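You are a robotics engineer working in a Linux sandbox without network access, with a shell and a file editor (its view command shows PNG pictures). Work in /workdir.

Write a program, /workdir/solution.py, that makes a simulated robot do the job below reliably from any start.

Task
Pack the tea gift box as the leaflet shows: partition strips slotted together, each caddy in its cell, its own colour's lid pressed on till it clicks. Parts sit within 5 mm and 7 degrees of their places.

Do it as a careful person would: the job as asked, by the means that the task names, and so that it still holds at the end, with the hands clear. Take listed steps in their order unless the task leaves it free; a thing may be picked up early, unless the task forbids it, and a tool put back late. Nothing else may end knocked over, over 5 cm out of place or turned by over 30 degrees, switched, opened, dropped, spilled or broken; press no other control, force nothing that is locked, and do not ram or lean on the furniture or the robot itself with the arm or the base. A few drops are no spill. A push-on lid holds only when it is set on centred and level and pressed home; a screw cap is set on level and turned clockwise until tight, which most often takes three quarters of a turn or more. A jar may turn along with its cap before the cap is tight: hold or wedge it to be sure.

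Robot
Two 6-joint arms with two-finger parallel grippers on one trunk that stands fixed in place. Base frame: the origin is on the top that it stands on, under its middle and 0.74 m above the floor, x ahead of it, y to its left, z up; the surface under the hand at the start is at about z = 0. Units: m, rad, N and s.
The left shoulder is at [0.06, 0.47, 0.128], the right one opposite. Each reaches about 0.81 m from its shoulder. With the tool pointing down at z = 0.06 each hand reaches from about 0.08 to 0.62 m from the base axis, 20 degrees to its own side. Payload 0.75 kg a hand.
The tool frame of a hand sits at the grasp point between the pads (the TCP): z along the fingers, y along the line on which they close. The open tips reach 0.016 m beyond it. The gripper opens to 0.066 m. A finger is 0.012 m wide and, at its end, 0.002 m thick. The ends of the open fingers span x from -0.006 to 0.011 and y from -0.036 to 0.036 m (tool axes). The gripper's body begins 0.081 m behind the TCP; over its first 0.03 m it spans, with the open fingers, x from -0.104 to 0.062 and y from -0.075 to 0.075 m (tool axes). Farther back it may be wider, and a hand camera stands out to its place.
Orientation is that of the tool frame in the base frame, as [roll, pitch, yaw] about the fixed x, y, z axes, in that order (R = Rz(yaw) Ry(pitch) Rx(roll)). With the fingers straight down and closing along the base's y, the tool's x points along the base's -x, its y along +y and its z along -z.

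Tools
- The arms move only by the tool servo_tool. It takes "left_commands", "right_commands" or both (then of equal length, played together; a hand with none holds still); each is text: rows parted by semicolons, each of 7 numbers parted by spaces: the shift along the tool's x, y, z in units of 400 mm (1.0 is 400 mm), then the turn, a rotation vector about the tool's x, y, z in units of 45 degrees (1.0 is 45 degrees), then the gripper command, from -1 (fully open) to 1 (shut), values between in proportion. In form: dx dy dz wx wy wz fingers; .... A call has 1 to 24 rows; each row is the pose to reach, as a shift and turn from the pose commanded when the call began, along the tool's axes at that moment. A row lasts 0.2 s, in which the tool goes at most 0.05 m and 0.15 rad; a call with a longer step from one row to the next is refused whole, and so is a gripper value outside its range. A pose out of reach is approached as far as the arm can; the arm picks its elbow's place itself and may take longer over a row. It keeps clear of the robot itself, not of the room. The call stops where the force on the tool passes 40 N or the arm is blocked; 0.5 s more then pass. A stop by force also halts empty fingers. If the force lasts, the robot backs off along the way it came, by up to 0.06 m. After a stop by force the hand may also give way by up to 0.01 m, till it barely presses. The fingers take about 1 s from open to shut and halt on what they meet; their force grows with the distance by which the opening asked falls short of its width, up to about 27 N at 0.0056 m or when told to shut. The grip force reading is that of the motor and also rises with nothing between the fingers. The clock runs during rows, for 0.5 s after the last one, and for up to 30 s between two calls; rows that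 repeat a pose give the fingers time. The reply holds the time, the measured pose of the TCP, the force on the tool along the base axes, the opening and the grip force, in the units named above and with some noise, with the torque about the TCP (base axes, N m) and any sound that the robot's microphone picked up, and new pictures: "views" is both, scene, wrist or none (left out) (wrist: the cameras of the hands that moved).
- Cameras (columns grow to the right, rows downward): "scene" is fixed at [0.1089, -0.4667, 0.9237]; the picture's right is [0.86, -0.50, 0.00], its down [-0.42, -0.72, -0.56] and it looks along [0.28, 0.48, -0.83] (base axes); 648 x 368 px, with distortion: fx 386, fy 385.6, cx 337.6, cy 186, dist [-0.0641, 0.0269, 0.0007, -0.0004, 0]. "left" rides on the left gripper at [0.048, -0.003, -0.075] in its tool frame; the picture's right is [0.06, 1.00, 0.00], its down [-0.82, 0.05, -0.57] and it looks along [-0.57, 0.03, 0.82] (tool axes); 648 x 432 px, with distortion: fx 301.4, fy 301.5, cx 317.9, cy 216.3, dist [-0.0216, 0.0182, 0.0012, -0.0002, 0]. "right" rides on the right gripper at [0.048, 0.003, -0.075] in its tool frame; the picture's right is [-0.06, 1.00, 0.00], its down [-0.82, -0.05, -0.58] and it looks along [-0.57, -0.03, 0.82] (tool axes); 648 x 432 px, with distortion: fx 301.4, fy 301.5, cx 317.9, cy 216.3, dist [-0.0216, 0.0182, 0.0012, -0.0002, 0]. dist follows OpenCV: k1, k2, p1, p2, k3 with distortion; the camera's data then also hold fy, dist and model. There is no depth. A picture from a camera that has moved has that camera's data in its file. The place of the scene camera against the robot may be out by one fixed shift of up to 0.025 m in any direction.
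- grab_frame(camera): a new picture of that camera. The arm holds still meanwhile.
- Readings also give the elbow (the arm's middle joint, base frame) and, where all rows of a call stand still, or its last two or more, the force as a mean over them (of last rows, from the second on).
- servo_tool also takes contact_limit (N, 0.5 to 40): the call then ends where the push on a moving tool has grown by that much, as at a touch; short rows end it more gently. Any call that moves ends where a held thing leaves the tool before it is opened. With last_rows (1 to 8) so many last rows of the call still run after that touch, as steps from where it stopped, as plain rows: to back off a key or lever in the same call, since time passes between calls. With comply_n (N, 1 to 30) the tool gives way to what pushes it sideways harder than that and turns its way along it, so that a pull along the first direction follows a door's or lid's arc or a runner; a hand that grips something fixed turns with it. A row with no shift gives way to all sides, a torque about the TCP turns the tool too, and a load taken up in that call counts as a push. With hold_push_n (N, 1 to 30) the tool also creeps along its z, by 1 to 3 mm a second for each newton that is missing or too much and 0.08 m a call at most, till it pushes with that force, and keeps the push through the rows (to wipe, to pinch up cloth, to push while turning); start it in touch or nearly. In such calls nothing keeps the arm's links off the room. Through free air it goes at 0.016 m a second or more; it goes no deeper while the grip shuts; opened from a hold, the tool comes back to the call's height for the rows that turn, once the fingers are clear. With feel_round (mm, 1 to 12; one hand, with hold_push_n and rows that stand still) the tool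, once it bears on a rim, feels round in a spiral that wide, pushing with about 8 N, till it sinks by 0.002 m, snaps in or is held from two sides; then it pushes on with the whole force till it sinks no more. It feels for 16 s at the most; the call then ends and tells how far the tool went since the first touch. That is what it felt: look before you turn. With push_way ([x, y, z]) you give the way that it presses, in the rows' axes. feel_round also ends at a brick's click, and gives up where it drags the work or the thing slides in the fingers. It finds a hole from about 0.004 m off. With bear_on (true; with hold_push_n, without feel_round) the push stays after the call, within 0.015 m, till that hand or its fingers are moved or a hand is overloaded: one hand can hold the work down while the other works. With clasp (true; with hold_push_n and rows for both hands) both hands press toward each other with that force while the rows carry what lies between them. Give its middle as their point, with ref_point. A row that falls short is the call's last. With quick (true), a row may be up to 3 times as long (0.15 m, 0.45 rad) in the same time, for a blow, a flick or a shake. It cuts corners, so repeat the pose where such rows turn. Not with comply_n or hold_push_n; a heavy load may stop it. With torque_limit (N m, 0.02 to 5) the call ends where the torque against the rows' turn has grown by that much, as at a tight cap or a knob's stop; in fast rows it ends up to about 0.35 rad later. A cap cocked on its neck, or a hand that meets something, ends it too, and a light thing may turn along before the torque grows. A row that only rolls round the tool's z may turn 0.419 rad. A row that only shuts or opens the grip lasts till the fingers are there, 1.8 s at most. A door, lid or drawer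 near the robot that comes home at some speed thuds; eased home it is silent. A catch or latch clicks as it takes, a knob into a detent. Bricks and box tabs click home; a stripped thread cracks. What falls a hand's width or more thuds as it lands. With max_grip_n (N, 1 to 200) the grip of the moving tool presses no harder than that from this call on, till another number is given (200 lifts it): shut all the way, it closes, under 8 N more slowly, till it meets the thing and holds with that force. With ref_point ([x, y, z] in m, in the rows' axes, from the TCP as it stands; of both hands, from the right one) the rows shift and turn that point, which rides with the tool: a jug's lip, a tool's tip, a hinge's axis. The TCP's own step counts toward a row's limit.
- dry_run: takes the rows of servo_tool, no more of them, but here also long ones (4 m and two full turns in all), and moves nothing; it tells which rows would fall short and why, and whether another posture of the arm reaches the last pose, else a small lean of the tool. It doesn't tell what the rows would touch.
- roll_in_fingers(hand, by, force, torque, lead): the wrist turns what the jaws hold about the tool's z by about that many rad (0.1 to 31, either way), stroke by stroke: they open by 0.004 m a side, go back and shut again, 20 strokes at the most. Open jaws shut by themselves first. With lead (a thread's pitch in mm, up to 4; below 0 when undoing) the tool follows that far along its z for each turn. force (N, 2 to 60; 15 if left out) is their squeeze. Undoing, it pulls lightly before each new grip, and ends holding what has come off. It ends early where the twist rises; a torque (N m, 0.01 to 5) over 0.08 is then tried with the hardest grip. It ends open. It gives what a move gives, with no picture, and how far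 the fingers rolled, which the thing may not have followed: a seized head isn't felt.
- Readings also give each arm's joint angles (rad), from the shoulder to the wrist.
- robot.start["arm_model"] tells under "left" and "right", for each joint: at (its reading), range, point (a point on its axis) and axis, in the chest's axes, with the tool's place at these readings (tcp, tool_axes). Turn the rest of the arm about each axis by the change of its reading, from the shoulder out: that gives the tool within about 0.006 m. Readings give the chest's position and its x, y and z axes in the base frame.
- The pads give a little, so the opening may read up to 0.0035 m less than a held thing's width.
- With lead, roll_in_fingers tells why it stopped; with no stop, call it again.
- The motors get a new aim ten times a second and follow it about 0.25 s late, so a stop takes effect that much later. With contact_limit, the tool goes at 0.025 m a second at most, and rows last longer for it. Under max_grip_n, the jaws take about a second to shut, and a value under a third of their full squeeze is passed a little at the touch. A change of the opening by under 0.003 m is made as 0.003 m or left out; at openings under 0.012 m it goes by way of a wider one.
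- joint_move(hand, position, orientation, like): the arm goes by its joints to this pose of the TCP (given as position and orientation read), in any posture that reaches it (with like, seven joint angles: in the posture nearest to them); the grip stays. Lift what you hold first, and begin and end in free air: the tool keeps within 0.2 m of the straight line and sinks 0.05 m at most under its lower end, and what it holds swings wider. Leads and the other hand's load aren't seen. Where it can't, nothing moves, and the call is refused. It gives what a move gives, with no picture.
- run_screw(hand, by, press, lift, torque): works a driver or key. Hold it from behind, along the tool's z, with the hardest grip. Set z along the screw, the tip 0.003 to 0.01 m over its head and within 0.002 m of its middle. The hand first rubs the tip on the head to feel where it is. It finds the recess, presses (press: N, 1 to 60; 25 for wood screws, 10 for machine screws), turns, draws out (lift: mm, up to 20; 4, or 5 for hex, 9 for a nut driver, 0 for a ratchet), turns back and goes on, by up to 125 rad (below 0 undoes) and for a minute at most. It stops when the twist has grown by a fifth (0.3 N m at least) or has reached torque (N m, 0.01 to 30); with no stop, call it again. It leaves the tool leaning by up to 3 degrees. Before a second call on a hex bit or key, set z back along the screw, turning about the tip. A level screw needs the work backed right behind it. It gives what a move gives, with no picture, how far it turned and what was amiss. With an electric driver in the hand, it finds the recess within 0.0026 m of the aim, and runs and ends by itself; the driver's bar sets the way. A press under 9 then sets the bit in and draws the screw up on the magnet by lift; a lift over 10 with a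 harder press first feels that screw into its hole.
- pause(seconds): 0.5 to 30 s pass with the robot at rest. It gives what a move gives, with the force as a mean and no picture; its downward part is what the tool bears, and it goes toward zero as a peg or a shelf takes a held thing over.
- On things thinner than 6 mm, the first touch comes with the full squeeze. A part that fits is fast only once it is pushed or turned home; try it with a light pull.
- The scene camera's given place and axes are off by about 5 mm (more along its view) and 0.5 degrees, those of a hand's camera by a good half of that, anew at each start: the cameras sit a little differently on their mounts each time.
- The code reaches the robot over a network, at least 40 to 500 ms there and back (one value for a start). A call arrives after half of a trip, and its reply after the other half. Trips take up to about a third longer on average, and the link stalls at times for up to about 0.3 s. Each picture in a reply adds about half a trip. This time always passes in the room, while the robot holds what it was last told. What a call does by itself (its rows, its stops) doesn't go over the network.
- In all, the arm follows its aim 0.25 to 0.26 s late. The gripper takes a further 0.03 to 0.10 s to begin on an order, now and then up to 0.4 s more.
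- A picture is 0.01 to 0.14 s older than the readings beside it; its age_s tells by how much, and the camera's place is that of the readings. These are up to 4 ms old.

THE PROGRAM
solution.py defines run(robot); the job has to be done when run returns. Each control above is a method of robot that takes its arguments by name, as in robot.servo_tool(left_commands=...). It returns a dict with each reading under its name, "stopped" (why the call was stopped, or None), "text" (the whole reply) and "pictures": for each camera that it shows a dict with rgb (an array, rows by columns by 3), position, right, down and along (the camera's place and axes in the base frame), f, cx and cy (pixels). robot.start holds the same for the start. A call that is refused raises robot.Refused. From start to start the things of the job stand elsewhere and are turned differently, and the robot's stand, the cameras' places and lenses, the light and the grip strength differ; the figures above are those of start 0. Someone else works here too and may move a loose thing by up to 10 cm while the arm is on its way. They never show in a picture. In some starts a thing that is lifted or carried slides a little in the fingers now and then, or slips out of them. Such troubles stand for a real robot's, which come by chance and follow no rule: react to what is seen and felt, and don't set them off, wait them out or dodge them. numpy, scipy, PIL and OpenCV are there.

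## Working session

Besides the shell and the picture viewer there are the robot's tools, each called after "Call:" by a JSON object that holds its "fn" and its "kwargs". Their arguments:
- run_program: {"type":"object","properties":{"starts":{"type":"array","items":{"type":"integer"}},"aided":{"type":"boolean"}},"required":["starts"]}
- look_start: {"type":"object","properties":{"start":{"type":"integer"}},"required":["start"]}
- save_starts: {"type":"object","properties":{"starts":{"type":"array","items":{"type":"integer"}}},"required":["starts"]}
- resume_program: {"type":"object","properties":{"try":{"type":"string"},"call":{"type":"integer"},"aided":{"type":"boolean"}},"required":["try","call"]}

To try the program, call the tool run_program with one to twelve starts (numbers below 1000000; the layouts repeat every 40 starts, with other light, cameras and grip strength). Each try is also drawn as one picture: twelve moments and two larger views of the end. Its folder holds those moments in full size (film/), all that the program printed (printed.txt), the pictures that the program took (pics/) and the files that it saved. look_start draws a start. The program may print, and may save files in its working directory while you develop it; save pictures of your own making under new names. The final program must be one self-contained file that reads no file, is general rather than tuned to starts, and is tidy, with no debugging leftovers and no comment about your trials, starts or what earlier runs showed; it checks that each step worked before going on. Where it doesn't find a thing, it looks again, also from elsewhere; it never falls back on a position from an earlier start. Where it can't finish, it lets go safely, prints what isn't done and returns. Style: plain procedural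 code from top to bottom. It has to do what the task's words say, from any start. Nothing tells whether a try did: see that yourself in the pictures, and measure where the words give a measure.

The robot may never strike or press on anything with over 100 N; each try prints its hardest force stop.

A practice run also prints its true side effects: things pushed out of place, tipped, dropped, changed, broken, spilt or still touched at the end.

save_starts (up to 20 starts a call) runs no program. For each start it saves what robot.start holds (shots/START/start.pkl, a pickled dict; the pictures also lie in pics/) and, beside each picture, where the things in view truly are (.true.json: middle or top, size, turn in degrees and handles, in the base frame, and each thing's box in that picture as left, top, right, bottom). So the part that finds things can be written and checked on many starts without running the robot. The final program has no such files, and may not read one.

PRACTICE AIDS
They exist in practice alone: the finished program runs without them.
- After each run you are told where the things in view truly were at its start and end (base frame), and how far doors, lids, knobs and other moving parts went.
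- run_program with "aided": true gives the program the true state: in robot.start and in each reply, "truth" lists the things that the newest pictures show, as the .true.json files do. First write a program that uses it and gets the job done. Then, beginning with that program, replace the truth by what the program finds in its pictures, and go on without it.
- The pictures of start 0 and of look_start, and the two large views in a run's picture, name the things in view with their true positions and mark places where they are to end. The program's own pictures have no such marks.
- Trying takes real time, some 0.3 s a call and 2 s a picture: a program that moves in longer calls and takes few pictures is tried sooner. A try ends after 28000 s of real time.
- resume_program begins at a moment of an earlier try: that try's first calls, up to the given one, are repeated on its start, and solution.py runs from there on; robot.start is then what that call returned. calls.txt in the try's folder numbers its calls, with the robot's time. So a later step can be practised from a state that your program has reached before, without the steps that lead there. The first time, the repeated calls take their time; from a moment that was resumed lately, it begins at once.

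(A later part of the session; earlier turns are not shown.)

Call:
{"fn": "run_program", "kwargs": {"starts": [5006,5032,5011,5013,5014,5015,5016,5017,5018,5019,5020,5021]}}

```text
start 5006: the program ran to its end; ended at 1128 s after 647 calls; force stops 0; side effects: none; picture: runs/043_start5006/film.png
truly, at the start (base frame, m): long partition strip middle [0.497, -0.05, 0.031], turned -90.0 degrees; short partition strip middle [0.234, -0.05, 0.031], turned -90.0 degrees; short partition strip middle [0.272, -0.05, 0.031], turned -90.0 degrees; short partition strip middle [0.31, -0.05, 0.031], turned -90.0 degrees; tea caddy middle [0.479, 0.273, 0.043], turned -124.0 degrees; tea caddy middle [0.329, 0.303, 0.043], turned 167.0 degrees; tea caddy middle [0.455, 0.134, 0.043], turned -4.0 degrees; tea caddy middle [0.452, 0.196, 0.043], turned -90.0 degrees; tea caddy middle [0.379, 0.104, 0.043], turned 164.0 degrees; tea caddy middle [0.252, 0.318, 0.043], turned -24.0 degrees; red caddy lid middle [0.372, -0.22, 0.016], turned -90.0 degrees; orange caddy lid middle [0.213, -0.18, 0.015], turned -12.0 degrees; yellow caddy lid middle [0.209, -0.393, 0.014], turned -123.0 degrees; green caddy lid middle [0.522, -0.316, 0.016], turned -22.0 degrees; white caddy lid middle [0.129, -0.275, 0.008], turned 98.0 degrees; blue caddy lid middle [0.33, -0.429, 0.016], turned 139.0 degrees
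truly, at the end (base frame, m): long partition strip middle [0.4, -0.053, 0.035], turned -90.0 degrees; short partition strip middle [0.4, -0.106, 0.035], turned -180.0 degrees; short partition strip middle [0.4, 0.002, 0.035], turned 2.0 degrees; short partition strip middle [0.4, -0.053, 0.035], turned 179.0 degrees; tea caddy middle [0.428, 0.029, 0.047], turned -154.0 degrees; tea caddy middle [0.428, -0.025, 0.047], turned -11.0 degrees; tea caddy middle [0.426, -0.08, 0.047], turned 168.0 degrees; tea caddy middle [0.425, -0.132, 0.047], turned 58.0 degrees; tea caddy middle [0.374, 0.026, 0.047], turned -60.0 degrees; tea caddy middle [0.371, -0.027, 0.047], turned 149.0 degrees; tea caddy middle [0.373, -0.079, 0.047], turned -55.0 degrees; tea caddy middle [0.374, -0.133, 0.047], turned -53.0 degrees; red caddy lid middle [0.428, 0.029, 0.078], turned -30.0 degrees; orange caddy lid middle [0.428, -0.025, 0.078], turned -102.0 degrees; yellow caddy lid middle [0.426, -0.08, 0.078], turned -33.0 degrees; green caddy lid middle [0.425, -0.132, 0.078], turned -7.0 degrees
The box is packed.

start 5032: the program ran to its end; ended at 1193 s after 681 calls; force stops 0; side effects: none; picture: runs/043_start5032/film.png
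truly, at the start (base frame, m): long partition strip middle [0.497, -0.05, 0.031], turned -90.0 degrees; short partition strip middle [0.234, -0.05, 0.031], turned -90.0 degrees; short partition strip middle [0.272, -0.05, 0.031], turned -90.0 degrees; short partition strip middle [0.31, -0.05, 0.031], turned -90.0 degrees; tea caddy middle [0.458, 0.295, 0.043], turned 103.0 degrees; tea caddy middle [0.277, 0.085, 0.043], turned 161.0 degrees; tea caddy middle [0.375, 0.321, 0.043], turned 122.0 degrees; tea caddy middle [0.478, 0.126, 0.043], turned -14.0 degrees; tea caddy middle [0.486, 0.208, 0.043], turned -56.0 degrees; tea caddy middle [0.372, 0.12, 0.043], turned -78.0 degrees; tea caddy middle [0.228, 0.208, 0.043], turned 57.0 degrees; tea caddy middle [0.173, 0.298, 0.023], turned 92.0 degrees; red caddy lid middle [0.372, -0.22, 0.016], turned -90.0 degrees; orange caddy lid middle [0.248, -0.295, 0.016], turned 49.0 degrees; yellow caddy lid middle [0.224, -0.386, 0.016], turned 14.0 degrees; green caddy lid middle [0.507, -0.348, 0.016], turned -126.0 degrees
truly, at the end (base frame, m): long partition strip middle [0.399, -0.051, 0.035], turned -90.0 degrees; short partition strip middle [0.4, -0.105, 0.035], turned -180.0 degrees; short partition strip middle [0.399, 0.004, 0.035], turned -1.0 degrees; short partition strip middle [0.399, -0.051, 0.035], turned 180.0 degrees; tea caddy middle [0.426, 0.029, 0.047], turned 72.0 degrees; tea caddy middle [0.427, -0.024, 0.047], turned 145.0 degrees; tea caddy middle [0.426, -0.077, 0.047], turned 57.0 degrees; tea caddy middle [0.425, -0.13, 0.047], turned -13.0 degrees; tea caddy middle [0.373, 0.031, 0.047], turned -26.0 degrees; tea caddy middle [0.372, -0.024, 0.047], turned -92.0 degrees;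 tea caddy middle [0.373, -0.076, 0.047], turned 22.0 degrees; tea caddy middle [0.372, -0.131, 0.047], turned -100.0 degrees; red caddy lid middle [0.426, 0.029, 0.078], turned -90.0 degrees; orange caddy lid middle [0.427, -0.024, 0.079], turned 49.0 degrees; yellow caddy lid middle [0.426, -0.077, 0.078], turned 74.0 degrees; green caddy lid middle [0.425, -0.13, 0.078], turned -96.0 degrees
The box is packed.

start 5011: the program ran to its end; ended at 1061 s after 650 calls; force stops 0; side effects: none; picture: runs/043_start5011/film.png
truly, at the start (base frame, m): long partition strip middle [0.447, 0.0, 0.031], turned -90.0 degrees; short partition strip middle [0.184, 0.0, 0.031], turned -90.0 degrees; short partition strip middle [0.222, 0.0, 0.031], turned -90.0 degrees; short partition strip middle [0.26, 0.0, 0.031], turned -90.0 degrees; tea caddy middle [0.403, 0.291, 0.043], turned -169.0 degrees; tea caddy middle [0.195, 0.176, 0.043], turned 62.0 degrees; tea caddy middle [0.357, 0.367, 0.043], turned 46.0 degrees; tea caddy middle [0.439, 0.177, 0.043], turned -98.0 degrees; tea caddy middle [0.518, 0.297, 0.023], turned -95.0 degrees; tea caddy middle [0.322, 0.17, 0.043], turned -78.0 degrees; tea caddy middle [0.236, 0.43, 0.023], turned -180.0 degrees; tea caddy middle [0.062, 0.264, 0.035], turned 152.0 degrees; red caddy lid middle [0.322, -0.17, 0.016], turned -90.0 degrees; orange caddy lid middle [0.205, -0.337, 0.016], turned 3.0 degrees; yellow caddy lid middle [0.218, -0.223, 0.016], turned -138.0 degrees; green caddy lid middle [0.297, -0.33, 0.016], turned -171.0 degrees
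truly, at the end (base frame, m): long partition strip middle [0.35, 0.0, 0.035], turned -90.0 degrees; short partition strip middle [0.349, -0.054, 0.035], turned -180.0 degrees; short partition strip middle [0.35, 0.054, 0.035], turned 0.0 degrees; short partition strip middle [0.35, 0.0, 0.035], turned 0.0 degrees; tea caddy middle [0.375, 0.081, 0.047], turned 176.0 degrees; tea caddy middle [0.376, 0.027, 0.047], turned -163.0 degrees; tea caddy middle [0.376, -0.027, 0.047], turned -28.0 degrees; tea caddy middle [0.377, -0.081, 0.047], turned -113.0 degrees; tea caddy middle [0.323, 0.082, 0.047], turned 87.0 degrees; tea caddy middle [0.323, 0.027, 0.047], turned 12.0 degrees; tea caddy middle [0.322, -0.027, 0.047], turned 36.0 degrees; tea caddy middle [0.323, -0.081, 0.047], turned 137.0 degrees; red caddy lid middle [0.375, 0.081, 0.078], turned -105.0 degrees; orange caddy lid middle [0.376, 0.027, 0.079], turned 78.0 degrees; yellow caddy lid middle [0.376, -0.027, 0.078], turned -152.0 degrees; green caddy lid middle [0.377, -0.081, 0.079], turned -97.0 degrees
white lid: something has been moved
The box is packed.

start 5013: the program ran to its end; ended at 1593 s after 756 calls; force stops 0; side effects: none; picture: runs/043_start5013/film.png
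truly, at the start (base frame, m): long partition strip middle [0.497, -0.05, 0.031], turned -90.0 degrees; short partition strip middle [0.234, -0.05, 0.031], turned -90.0 degrees; short partition strip middle [0.272, -0.05, 0.031], turned -90.0 degrees; short partition strip middle [0.31, -0.05, 0.031], turned -90.0 degrees; tea caddy middle [0.486, 0.303, 0.043], turned -138.0 degrees; tea caddy middle [0.234, 0.084, 0.043], turned -48.0 degrees; tea caddy middle [0.34, 0.199, 0.043], turned 167.0 degrees; tea caddy middle [0.467, 0.116, 0.043], turned 24.0 degrees; tea caddy middle [0.493, 0.221, 0.043], turned -62.0 degrees; tea caddy middle [0.362, 0.126, 0.043], turned 24.0 degrees; tea caddy middle [0.168, 0.261, 0.023], turned -91.0 degrees; tea caddy middle [0.174, 0.215, 0.035], turned -170.0 degrees; red caddy lid middle [0.372, -0.22, 0.016], turned -90.0 degrees; orange caddy lid middle [0.226, -0.166, 0.016], turned -14.0 degrees; green caddy lid middle [0.419, -0.358, 0.016], turned -156.0 degrees; white caddy lid middle [0.293, -0.367, 0.016], turned -120.0 degrees
truly, at the end (base frame, m): long partition strip middle [0.402, -0.051, 0.035], turned -90.0 degrees; short partition strip middle [0.402, -0.105, 0.035], turned 180.0 degrees; short partition strip middle [0.401, 0.002, 0.035], turned 2.0 degrees; short partition strip middle [0.402, -0.051, 0.035], turned 180.0 degrees; tea caddy middle [0.429, 0.028, 0.047], turned -125.0 degrees; tea caddy middle [0.427, -0.025, 0.047], turned -77.0 degrees; tea caddy middle [0.428, -0.078, 0.047], turned 122.0 degrees; tea caddy middle [0.428, -0.132, 0.047], turned 9.0 degrees; tea caddy middle [0.373, 0.027, 0.047], turned -77.0 degrees; tea caddy middle [0.375, -0.025, 0.047], turned -20.0 degrees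; tea caddy middle [0.374, -0.077, 0.047], turned -144.0 degrees; tea caddy middle [0.375, -0.132, 0.047], turned -172.0 degrees; red caddy lid middle [0.429, 0.028, 0.078], turned -24.0 degrees; orange caddy lid middle [0.427, -0.025, 0.078], turned -15.0 degrees; yellow caddy lid middle [0.428, -0.078, 0.078], turned -157.0 degrees; green caddy lid middle [0.428, -0.132, 0.078], turned -22.0 degrees
red caddy: it is not where it was
purple caddy: something has been moved
The box is packed.

start 5014: the program ran to its end; ended at 1152 s after 675 calls; force stops 0; side effects: none; picture: runs/043_start5014/film.png
truly, at the start (base frame, m): long partition strip middle [0.447, 0.0, 0.031], turned -90.0 degrees; short partition strip middle [0.184, 0.0, 0.031], turned -90.0 degrees; short partition strip middle [0.222, 0.0, 0.031], turned -90.0 degrees; short partition strip middle [0.26, 0.0, 0.031], turned -90.0 degrees; tea caddy middle [0.322, 0.257, 0.043], turned 95.0 degrees; tea caddy middle [0.23, 0.203, 0.043], turned -116.0 degrees; tea caddy middle [0.526, 0.253, 0.023], turned 82.0 degrees; tea caddy middle [0.402, 0.17, 0.043], turned -102.0 degrees; tea caddy middle [0.405, 0.319, 0.043], turned 60.0 degrees; tea caddy middle [0.329, 0.178, 0.043], turned 143.0 degrees; tea caddy middle [0.192, 0.431, 0.023], turned -177.0 degrees; tea caddy middle [0.102, 0.252, 0.023], turned -88.0 degrees; red caddy lid middle [0.322, -0.17, 0.016], turned -90.0 degrees; orange caddy lid middle [0.233, -0.133, 0.016], turned 54.0 degrees; yellow caddy lid middle [0.172, -0.214, 0.016], turned -155.0 degrees; green caddy lid middle [0.359, -0.269, 0.016], turned 111.0 degrees
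truly, at the end (base frame, m): long partition strip middle [0.349, 0.0, 0.035], turned -90.0 degrees; short partition strip middle [0.35, -0.054, 0.035], turned -180.0 degrees; short partition strip middle [0.349, 0.054, 0.035], turned 0.0 degrees; short partition strip middle [0.349, 0.0, 0.035], turned 180.0 degrees; tea caddy middle [0.376, 0.082, 0.047], turned 65.0 degrees; tea caddy middle [0.374, 0.028, 0.047], turned -11.0 degrees; tea caddy middle [0.377, -0.027, 0.047], turned 70.0 degrees; tea caddy middle [0.376, -0.081, 0.047], turned -127.0 degrees; tea caddy middle [0.322, 0.08, 0.047], turned 61.0 degrees; tea caddy middle [0.32, 0.026, 0.047], turned -127.0 degrees; tea caddy middle [0.322, -0.027, 0.047], turned 18.0 degrees; tea caddy middle [0.323, -0.082, 0.047], turned 52.0 degrees; red caddy lid middle [0.376, 0.082, 0.079], turned -42.0 degrees; orange caddy lid middle [0.374, 0.028, 0.078], turned 9.0 degrees; yellow caddy lid middle [0.377, -0.027, 0.078], turned 160.0 degrees; green caddy lid middle [0.376, -0.081, 0.078], turned 113.0 degrees
purple caddy: something has been moved
The box is packed.

start 5015: the program ran to its end; ended at 1061 s after 683 calls; force stops 0; side effects: none; picture: runs/043_start5015/film.png
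truly, at the start (base frame, m): long partition strip middle [0.497, -0.05, 0.031], turned -90.0 degrees; short partition strip middle [0.234, -0.05, 0.031], turned -90.0 degrees; short partition strip middle [0.272, -0.05, 0.031], turned -90.0 degrees; short partition strip middle [0.31, -0.05, 0.031], turned -90.0 degrees; tea caddy middle [0.516, 0.234, 0.043], turned 180.0 degrees; tea caddy middle [0.183, 0.174, 0.035], turned -104.0 degrees; tea caddy middle [0.373, 0.309, 0.043], turned -83.0 degrees; tea caddy middle [0.452, 0.12, 0.043], turned -102.0 degrees; tea caddy middle [0.439, 0.237, 0.043], turned -10.0 degrees; tea caddy middle [0.357, 0.115, 0.043], turned 47.0 degrees; tea caddy middle [0.26, 0.196, 0.043], turned -107.0 degrees; tea caddy middle [0.263, 0.355, 0.038], turned -113.0 degrees; red caddy lid middle [0.372, -0.22, 0.016], turned -90.0 degrees; orange caddy lid middle [0.294, -0.422, 0.016], turned -9.0 degrees; yellow caddy lid middle [0.11, -0.299, 0.008], turned 25.0 degrees; green caddy lid middle [0.425, -0.29, 0.016], turned -89.0 degrees
truly, at the end (base frame, m): long partition strip middle [0.4, -0.05, 0.035], turned -90.0 degrees; short partition strip middle [0.4, -0.104, 0.035], turned 180.0 degrees; short partition strip middle [0.4, 0.004, 0.035], turned 0.0 degrees; short partition strip middle [0.4, -0.05, 0.035], turned -180.0 degrees; tea caddy middle [0.429, 0.03, 0.047], turned 163.0 degrees; tea caddy middle [0.428, -0.023, 0.047], turned -105.0 degrees; tea caddy middle [0.425, -0.077, 0.047], turned -129.0 degrees; tea caddy middle [0.427, -0.13, 0.047], turned -56.0 degrees; tea caddy middle [0.375, 0.03, 0.047], turned 5.0 degrees; tea caddy middle [0.373, -0.024, 0.047], turned 25.0 degrees; tea caddy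 middle [0.373, -0.077, 0.047], turned -151.0 degrees; tea caddy middle [0.374, -0.13, 0.047], turned -112.0 degrees; red caddy lid middle [0.429, 0.031, 0.079], turned -45.0 degrees; orange caddy lid middle [0.428, -0.023, 0.079], turned 36.0 degrees; yellow caddy lid middle [0.425, -0.077, 0.078], turned -1.0 degrees; green caddy lid middle [0.427, -0.13, 0.078], turned -120.0 degrees
blue caddy: it slipped out of the fingers
The box is packed.

start 5016: the program ran to its end; ended at 1158 s after 684 calls; force stops 0; side effects: none; picture: runs/043_start5016/film.png
truly, at the start (base frame, m): long partition strip middle [0.497, -0.05, 0.031], turned -90.0 degrees; short partition strip middle [0.234, -0.05, 0.031], turned -90.0 degrees; short partition strip middle [0.272, -0.05, 0.031], turned -90.0 degrees; short partition strip middle [0.31, -0.05, 0.031], turned -90.0 degrees; tea caddy middle [0.567, 0.222, 0.023], turned -94.0 degrees; tea caddy middle [0.173, 0.119, 0.035], turned 155.0 degrees; tea caddy middle [0.423, 0.3, 0.043], turned 53.0 degrees; tea caddy middle [0.452, 0.12, 0.043], turned -102.0 degrees; tea caddy middle [0.452, 0.196, 0.043], turned -90.0 degrees; tea caddy middle [0.372, 0.12, 0.043], turned -78.0 degrees; tea caddy middle [0.162, 0.358, 0.035], turned 149.0 degrees; tea caddy middle [0.236, 0.209, 0.043], turned -27.0 degrees; red caddy lid middle [0.372, -0.22, 0.016], turned -90.0 degrees; orange caddy lid middle [0.215, -0.411, 0.014], turned -105.0 degrees; yellow caddy lid middle [0.165, -0.254, 0.008], turned 80.0 degrees; green caddy lid middle [0.505, -0.355, 0.016], turned -134.0 degrees
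truly, at the end (base frame, m): long partition strip middle [0.402, -0.05, 0.035], turned -90.0 degrees; short partition strip middle [0.403, -0.104, 0.035], turned -180.0 degrees; short partition strip middle [0.402, 0.004, 0.035], turned 0.0 degrees; short partition strip middle [0.403, -0.05, 0.035], turned -179.0 degrees; tea caddy middle [0.428, 0.031, 0.047], turned 51.0 degrees; tea caddy middle [0.43, -0.023, 0.047], turned 111.0 degrees; tea caddy middle [0.429, -0.079, 0.047], turned 55.0 degrees; tea caddy middle [0.429, -0.133, 0.047], turned -132.0 degrees; tea caddy middle [0.375, 0.03, 0.047], turned -60.0 degrees; tea caddy middle [0.374, -0.025, 0.047], turned -107.0 degrees; tea caddy middle [0.375, -0.078, 0.047], turned 120.0 degrees; tea caddy middle [0.377, -0.132, 0.047], turned -55.0 degrees; red caddy lid middle [0.428, 0.031, 0.078], turned -44.0 degrees; orange caddy lid middle [0.43, -0.023, 0.078], turned 119.0 degrees; yellow caddy lid middle [0.43, -0.078, 0.079], turned 141.0 degrees; green caddy lid middle [0.429, -0.133, 0.078], turned -28.0 degrees
The box is packed.

start 5017: the program ran to its end; ended at 1184 s after 632 calls; force stops 0; side effects: none; picture: runs/043_start5017/film.png
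truly, at the start (base frame, m): long partition strip middle [0.497, 0.0, 0.031], turned -90.0 degrees; short partition strip middle [0.234, 0.0, 0.031], turned -90.0 degrees; short partition strip middle [0.272, 0.0, 0.031], turned -90.0 degrees; short partition strip middle [0.31, 0.0, 0.031], turned -90.0 degrees; tea caddy middle [0.343, 0.282, 0.043], turned 8.0 degrees; tea caddy middle [0.292, 0.17, 0.043], turned -90.0 degrees; tea caddy middle [0.378, 0.355, 0.043], turned 111.0 degrees; tea caddy middle [0.451, 0.207, 0.043], turned 43.0 degrees; tea caddy middle [0.454, 0.347, 0.043], turned -52.0 degrees; tea caddy middle [0.372, 0.17, 0.043], turned -78.0 degrees; tea caddy middle [0.245, 0.331, 0.043], turned -91.0 degrees; tea caddy middle [0.232, 0.244, 0.043], turned 124.0 degrees; red caddy lid middle [0.372, -0.17, 0.016], turned -90.0 degrees; orange caddy lid middle [0.308, -0.232, 0.016], turned 10.0 degrees; yellow caddy lid middle [0.286, -0.391, 0.013], turned 50.0 degrees; green caddy lid middle [0.469, -0.331, 0.016], turned -62.0 degrees
truly, at the end (base frame, m): long partition strip middle [0.401, 0.0, 0.035], turned -90.0 degrees; short partition strip middle [0.401, -0.054, 0.035], turned 180.0 degrees; short partition strip middle [0.401, 0.053, 0.035], turned 0.0 degrees; short partition strip middle [0.401, -0.001, 0.035], turned 180.0 degrees; tea caddy middle [0.427, 0.08, 0.047], turned -82.0 degrees; tea caddy middle [0.429, 0.025, 0.047], turned -76.0 degrees; tea caddy middle [0.428, -0.027, 0.047], turned 81.0 degrees; tea caddy middle [0.427, -0.081, 0.047], turned 73.0 degrees; tea caddy middle [0.374, 0.08, 0.047], turned -83.0 degrees; tea caddy middle [0.374, 0.025, 0.047], turned -93.0 degrees; tea caddy middle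 [0.373, -0.026, 0.047], turned -152.0 degrees; tea caddy middle [0.374, -0.082, 0.047], turned 94.0 degrees; red caddy lid middle [0.427, 0.08, 0.078], turned -30.0 degrees; orange caddy lid middle [0.429, 0.025, 0.078], turned 55.0 degrees; yellow caddy lid middle [0.428, -0.027, 0.078], turned -159.0 degrees; green caddy lid middle [0.427, -0.081, 0.078], turned -32.0 degrees
The box is packed.

start 5018: the program ran to its end; ended at 958 s after 584 calls; force stops 0; side effects: none; picture: runs/043_start5018/film.png
truly, at the start (base frame, m): long partition strip middle [0.447, 0.0, 0.031], turned -90.0 degrees; short partition strip middle [0.184, 0.0, 0.031], turned -90.0 degrees; short partition strip middle [0.222, 0.0, 0.031], turned -90.0 degrees; short partition strip middle [0.26, 0.0, 0.031], turned -90.0 degrees; tea caddy middle [0.34, 0.24, 0.043], turned -178.0 degrees; tea caddy middle [0.171, 0.161, 0.043], turned -75.0 degrees; tea caddy middle [0.427, 0.347, 0.043], turned 156.0 degrees; tea caddy middle [0.402, 0.17, 0.043], turned -102.0 degrees; tea caddy middle [0.343, 0.31, 0.043], turned -34.0 degrees; tea caddy middle [0.309, 0.158, 0.043], turned -99.0 degrees; tea caddy middle [0.223, 0.402, 0.039], turned 7.0 degrees; red caddy lid middle [0.322, -0.17, 0.016], turned -90.0 degrees; orange caddy lid middle [0.083, -0.114, 0.008], turned -42.0 degrees; yellow caddy lid middle [0.207, -0.352, 0.016], turned 116.0 degrees; green caddy lid middle [0.448, -0.245, 0.016], turned 3.0 degrees; white caddy lid middle [0.15, -0.23, 0.013], turned -75.0 degrees
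truly, at the end (base frame, m): long partition strip middle [0.351, 0.0, 0.035], turned -90.0 degrees; short partition strip middle [0.351, -0.054, 0.035], turned 180.0 degrees; short partition strip middle [0.351, 0.054, 0.035], turned 0.0 degrees; short partition strip middle [0.351, -0.001, 0.035], turned 0.0 degrees; tea caddy middle [0.379, 0.082, 0.047], turned -178.0 degrees; tea caddy middle [0.379, 0.026, 0.047], turned -131.0 degrees; tea caddy middle [0.378, -0.028, 0.047], turned 111.0 degrees; tea caddy middle [0.376, -0.082, 0.047], turned -147.0 degrees; tea caddy middle [0.324, 0.079, 0.047], turned -63.0 degrees; tea caddy middle [0.325, 0.025, 0.047], turned -5.0 degrees; tea caddy middle [0.324, -0.028, 0.047], turned -10.0 degrees; tea caddy middle [0.324, -0.083, 0.047], turned -165.0 degrees; red caddy lid middle [0.379, 0.082, 0.078], turned -105.0 degrees; orange caddy lid middle [0.379, 0.026, 0.079], turned 34.0 degrees; yellow caddy lid middle [0.378, -0.028, 0.079], turned 131.0 degrees; green caddy lid middle [0.376, -0.082, 0.079], turned 78.0 degrees
The box is packed.

start 5019: the program ran to its end; ended at 1003 s after 638 calls; force stops 0; side effects: none; picture: runs/043_start5019/film.png
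truly, at the start (base frame, m): long partition strip middle [0.497, 0.0, 0.031], turned -90.0 degrees; short partition strip middle [0.234, 0.0, 0.031], turned -90.0 degrees; short partition strip middle [0.272, 0.0, 0.031], turned -90.0 degrees; short partition strip middle [0.31, 0.0, 0.031], turned -90.0 degrees; tea caddy middle [0.356, 0.345, 0.043], turned 137.0 degrees; tea caddy middle [0.302, 0.161, 0.043], turned -179.0 degrees; tea caddy middle [0.452, 0.326, 0.043], turned 94.0 degrees; tea caddy middle [0.452, 0.17, 0.043], turned -102.0 degrees; tea caddy middle [0.477, 0.242, 0.043], turned 3.0 degrees; tea caddy middle [0.375, 0.153, 0.043], turned 82.0 degrees; tea caddy middle [0.281, 0.424, 0.023], turned 2.0 degrees; tea caddy middle [0.165, 0.237, 0.023], turned -86.0 degrees; red caddy lid middle [0.38, -0.163, 0.016], turned 171.0 degrees; orange caddy lid middle [0.257, -0.363, 0.016], turned 93.0 degrees; yellow caddy lid middle [0.291, -0.105, 0.016], turned -173.0 degrees; green caddy lid middle [0.412, -0.246, 0.016], turned 105.0 degrees
truly, at the end (base frame, m): long partition strip middle [0.401, -0.001, 0.035], turned -90.0 degrees; short partition strip middle [0.4, -0.054, 0.035], turned -179.0 degrees; short partition strip middle [0.401, 0.053, 0.035], turned -1.0 degrees; short partition strip middle [0.4, -0.001, 0.035], turned 1.0 degrees; tea caddy middle [0.428, 0.079, 0.047], turned 62.0 degrees; tea caddy middle [0.429, 0.025, 0.047], turned 165.0 degrees; tea caddy middle [0.428, -0.027, 0.047], turned 49.0 degrees; tea caddy middle [0.427, -0.084, 0.047], turned -27.0 degrees; tea caddy middle [0.373, 0.025, 0.047], turned 97.0 degrees; tea caddy middle [0.374, -0.028, 0.047], turned -81.0 degrees; tea caddy middle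 [0.375, -0.082, 0.047], turned 138.0 degrees; red caddy lid middle [0.428, 0.079, 0.078], turned 141.0 degrees; orange caddy lid middle [0.429, 0.025, 0.079], turned 108.0 degrees; yellow caddy lid middle [0.428, -0.027, 0.078], turned 173.0 degrees; green caddy lid middle [0.428, -0.084, 0.079], turned 106.0 degrees; white caddy lid middle [0.372, 0.081, 0.079], turned -123.0 degrees
The box is packed.

start 5020: the program ran to its end; ended at 1076 s after 636 calls; force stops 0; side effects: none; picture: runs/043_start5020/film.png
truly, at the start (base frame, m): long partition strip middle [0.447, 0.0, 0.031], turned -90.0 degrees; short partition strip middle [0.184, 0.0, 0.031], turned -90.0 degrees; short partition strip middle [0.222, 0.0, 0.031], turned -90.0 degrees; short partition strip middle [0.26, 0.0, 0.031], turned -90.0 degrees; tea caddy middle [0.322, 0.246, 0.043], turned -102.0 degrees; tea caddy middle [0.145, 0.209, 0.039], turned 11.0 degrees; tea caddy middle [0.375, 0.355, 0.043], turned -164.0 degrees; tea caddy middle [0.449, 0.178, 0.043], turned -165.0 degrees; tea caddy middle [0.282, 0.434, 0.023], turned 1.0 degrees; tea caddy middle [0.332, 0.177, 0.043], turned -76.0 degrees; tea caddy middle [0.203, 0.334, 0.043], turned 30.0 degrees; tea caddy middle [0.242, 0.246, 0.043], turned -90.0 degrees; red caddy lid middle [0.304, -0.16, 0.016], turned -166.0 degrees; orange caddy lid middle [0.164, -0.132, 0.015], turned 76.0 degrees; yellow caddy lid middle [0.047, -0.226, 0.008], turned 124.0 degrees; green caddy lid middle [0.437, -0.305, 0.016], turned 116.0 degrees
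truly, at the end (base frame, m): long partition strip middle [0.351, 0.001, 0.035], turned -90.0 degrees; short partition strip middle [0.352, -0.053, 0.035], turned -180.0 degrees; short partition strip middle [0.351, 0.055, 0.035], turned 1.0 degrees; short partition strip middle [0.351, 0.0, 0.035], turned -179.0 degrees; tea caddy middle [0.378, 0.081, 0.047], turned -117.0 degrees; tea caddy middle [0.377, 0.028, 0.047], turned 116.0 degrees; tea caddy middle [0.378, -0.027, 0.047], turned 166.0 degrees; tea caddy middle [0.379, -0.081, 0.047], turned -180.0 degrees; tea caddy middle [0.323, 0.082, 0.047], turned 143.0 degrees; tea caddy middle [0.323, 0.025, 0.047], turned 29.0 degrees; tea caddy middle [0.325, -0.027, 0.047], turned 45.0 degrees; tea caddy middle [0.325, -0.08, 0.047], turned -135.0 degrees; red caddy lid middle [0.378, 0.081, 0.079], turned 180.0 degrees; orange caddy lid middle [0.377, 0.028, 0.078], turned -31.0 degrees; yellow caddy lid middle [0.378, -0.027, 0.078], turned 94.0 degrees; green caddy lid middle [0.379, -0.081, 0.078], turned -124.0 degrees
orange lid: something has been moved
The box is packed.

start 5021: the program ran to its end; ended at 1063 s after 646 calls; force stops 0; side effects: none; picture: runs/043_start5021/film.png
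truly, at the start (base frame, m): long partition strip middle [0.497, -0.05, 0.031], turned -90.0 degrees; short partition strip middle [0.234, -0.05, 0.031], turned -90.0 degrees; short partition strip middle [0.272, -0.05, 0.031], turned -90.0 degrees; short partition strip middle [0.31, -0.05, 0.031], turned -90.0 degrees; tea caddy middle [0.378, 0.305, 0.043], turned -178.0 degrees; tea caddy middle [0.177, 0.118, 0.035], turned 129.0 degrees; tea caddy middle [0.484, 0.287, 0.043], turned 57.0 degrees; tea caddy middle [0.473, 0.108, 0.043], turned 99.0 degrees; tea caddy middle [0.452, 0.196, 0.043], turned -90.0 degrees; tea caddy middle [0.372, 0.12, 0.043], turned -78.0 degrees; tea caddy middle [0.27, 0.289, 0.043], turned -7.0 degrees; tea caddy middle [0.18, 0.227, 0.035], turned 144.0 degrees; red caddy lid middle [0.365, -0.211, 0.016], turned 165.0 degrees; orange caddy lid middle [0.263, -0.365, 0.016], turned -144.0 degrees; yellow caddy lid middle [0.102, -0.149, 0.008], turned -69.0 degrees; green caddy lid middle [0.444, -0.401, 0.016], turned 113.0 degrees
truly, at the end (base frame, m): long partition strip middle [0.401, -0.051, 0.035], turned -90.0 degrees; short partition strip middle [0.401, -0.105, 0.035], turned -180.0 degrees; short partition strip middle [0.401, 0.003, 0.035], turned 0.0 degrees; short partition strip middle [0.401, -0.051, 0.035], turned -180.0 degrees; tea caddy middle [0.426, 0.029, 0.047], turned -178.0 degrees; tea caddy middle [0.428, -0.025, 0.047], turned 99.0 degrees; tea caddy middle [0.427, -0.079, 0.047], turned -3.0 degrees; tea caddy middle [0.427, -0.131, 0.047], turned 160.0 degrees; tea caddy middle [0.375, 0.029, 0.047], turned -60.0 degrees; tea caddy middle [0.373, -0.024, 0.047], turned -122.0 degrees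; tea caddy middle [0.373, -0.076, 0.047], turned -51.0 degrees; tea caddy middle [0.375, -0.133, 0.047], turned 144.0 degrees; red caddy lid middle [0.426, 0.029, 0.078], turned 106.0 degrees; orange caddy lid middle [0.428, -0.025, 0.079], turned -128.0 degrees; yellow caddy lid middle [0.427, -0.079, 0.078], turned -39.0 degrees; green caddy lid middle [0.427, -0.131, 0.078], turned -82.0 degrees
red lid: the fingers missed it
red lid: it is not where it was
The box is packed.
```

```bash
cd /workdir/dev; cat fin.py | head -30; ls ../runs/043_start5006/film | tail -5
```

```text
"""judge the end state from the last truths in rec.pkl"""
import rec,sys,glob,numpy as np
for d in sorted(glob.glob(f'/workdir/runs/{sys.argv[1]}_start*'),key=lambda d:int(d.split('start')[-1])):
    L=rec.load(d); last={}; cad=[]
    for n,kw,r in L:
        T=r.get('truth') or []
        for t in T:
            if 'lid' in t['name'] or 'box' in t['name'] or 'long' in t['name']: last[t['name']]=t
    box=[t for k,t in last.items() if 'box' in k]
    print(d.split('/')[-1],[ (k[:8],t['centre'],t['yaw']) for k,t in last.items() if 'box' in k],' '.join(f"{k[:3]}{t['centre'][2]*1e3:.0f}/{t['tilt']}" for k,t in last.items() if 'lid' in k))
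07_569s.png
08_737s.png
09_862s.png
10_1011s.png
11_1128s.png
```

```bash
cd /workdir/dev; cat > ends.py <<'EOF'
import sys,glob,cv2,numpy as np
ims=[]
for d in sorted(glob.glob(f'/workdir/runs/{sys.argv[1]}_start*')):
    f=sorted(glob.glob(d+'/pics/*_left.png')+glob.glob(d+'/pics/*_right.png'),key=lambda f:int(f.split('/')[-1].split('_')[0]))[-1]
    im=cv2.imread(f)[:330,110:550]; cv2.putText(im,d.split('start')[-1],(5,22),0,0.7,(0,255,255),2); ims.append(im)
ims+=[0*ims[0]]*(-len(ims)%4); cv2.imwrite('/workdir/tmp/a.png',np.vstack([np.hstack(ims[i:i+4]) for i in range(0,len(ims),4)]))
EOF
python ends.py 043
```

```text
(no output)
```

View /workdir/tmp/a.png

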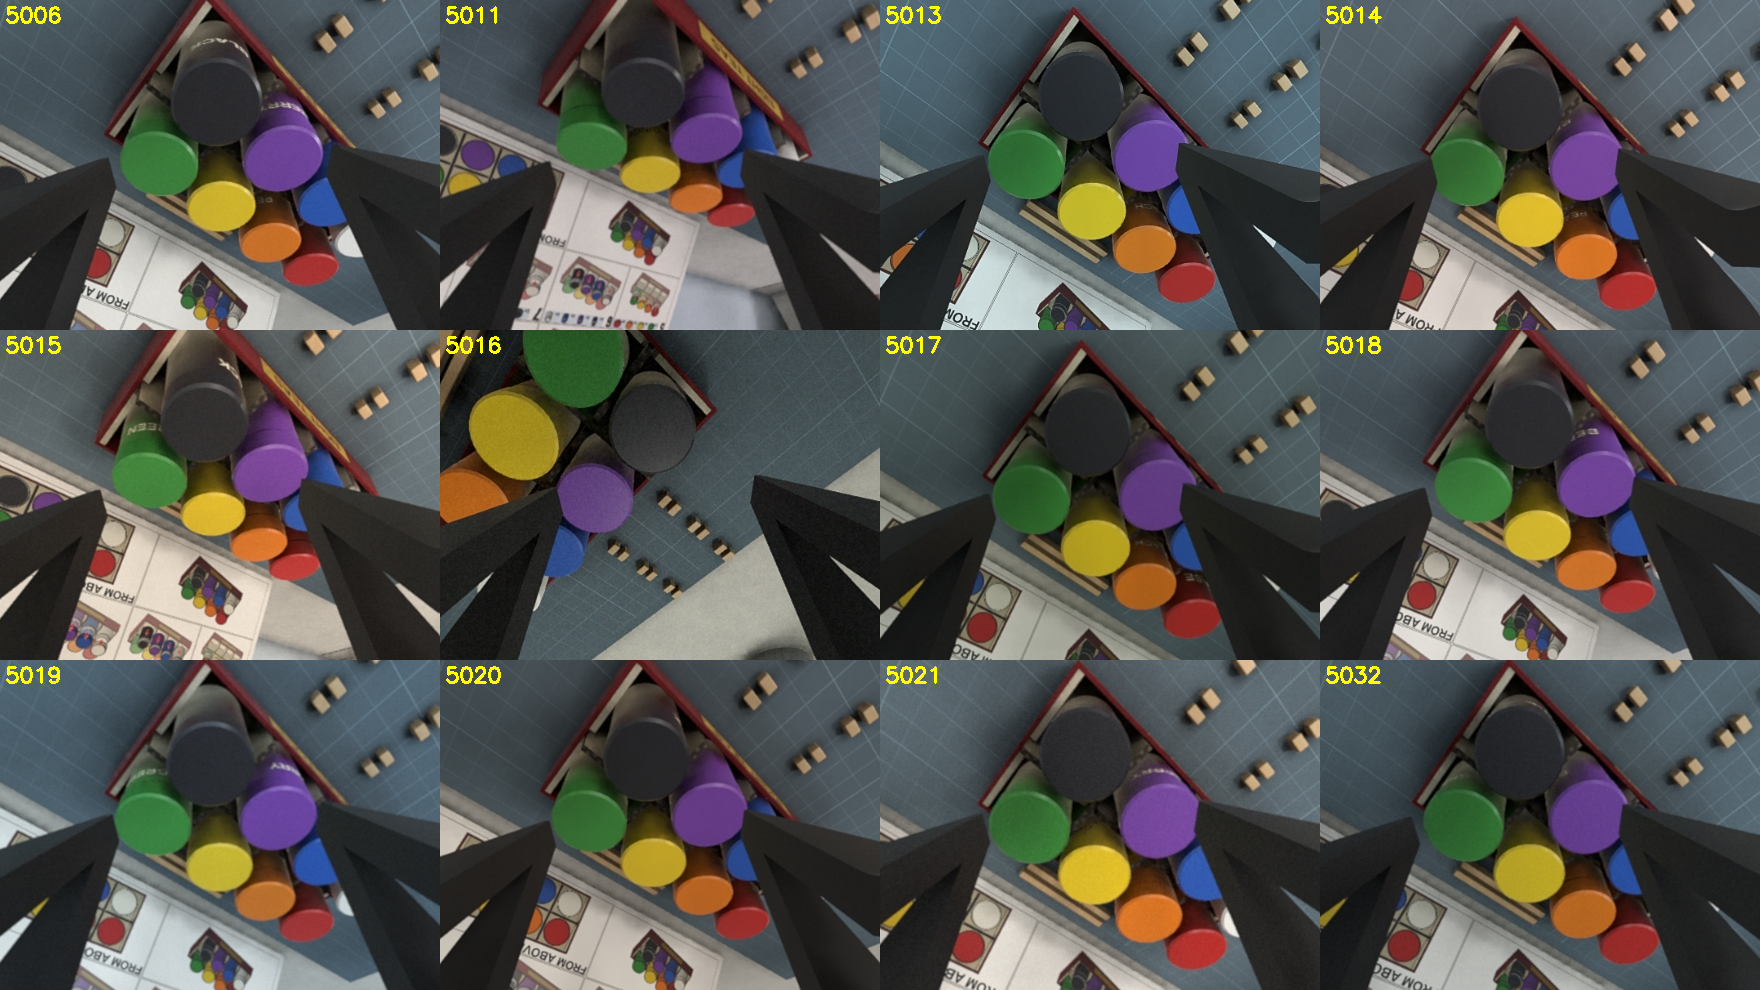

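```bash
cd /workdir/dev; cat > ends2.py <<'EOF'
import sys,glob,cv2,numpy as np
ims=[]
for d in sorted(glob.glob(f'/workdir/runs/{sys.argv[1]}_start*')):
    im=cv2.imread(sorted(glob.glob(d+'/film/*.png'))[-1]); h,w=im.shape[:2]
    im=cv2.resize(im[int(.2*h):int(.75*h),int(.36*w):int(.70*w)],(390,350),interpolation=cv2.INTER_CUBIC); cv2.putText(im,d.split('start')[-1],(5,22),0,0.7,(0,255,255),2); ims.append(im)
ims+=[0*ims[0]]*(-len(ims)%4); cv2.imwrite('/workdir/tmp/a.png',np.vstack([np.hstack(ims[i:i+4]) for i in range(0,len(ims),4)]))
EOF
python ends2.py 043
```

```text
(no output)
```

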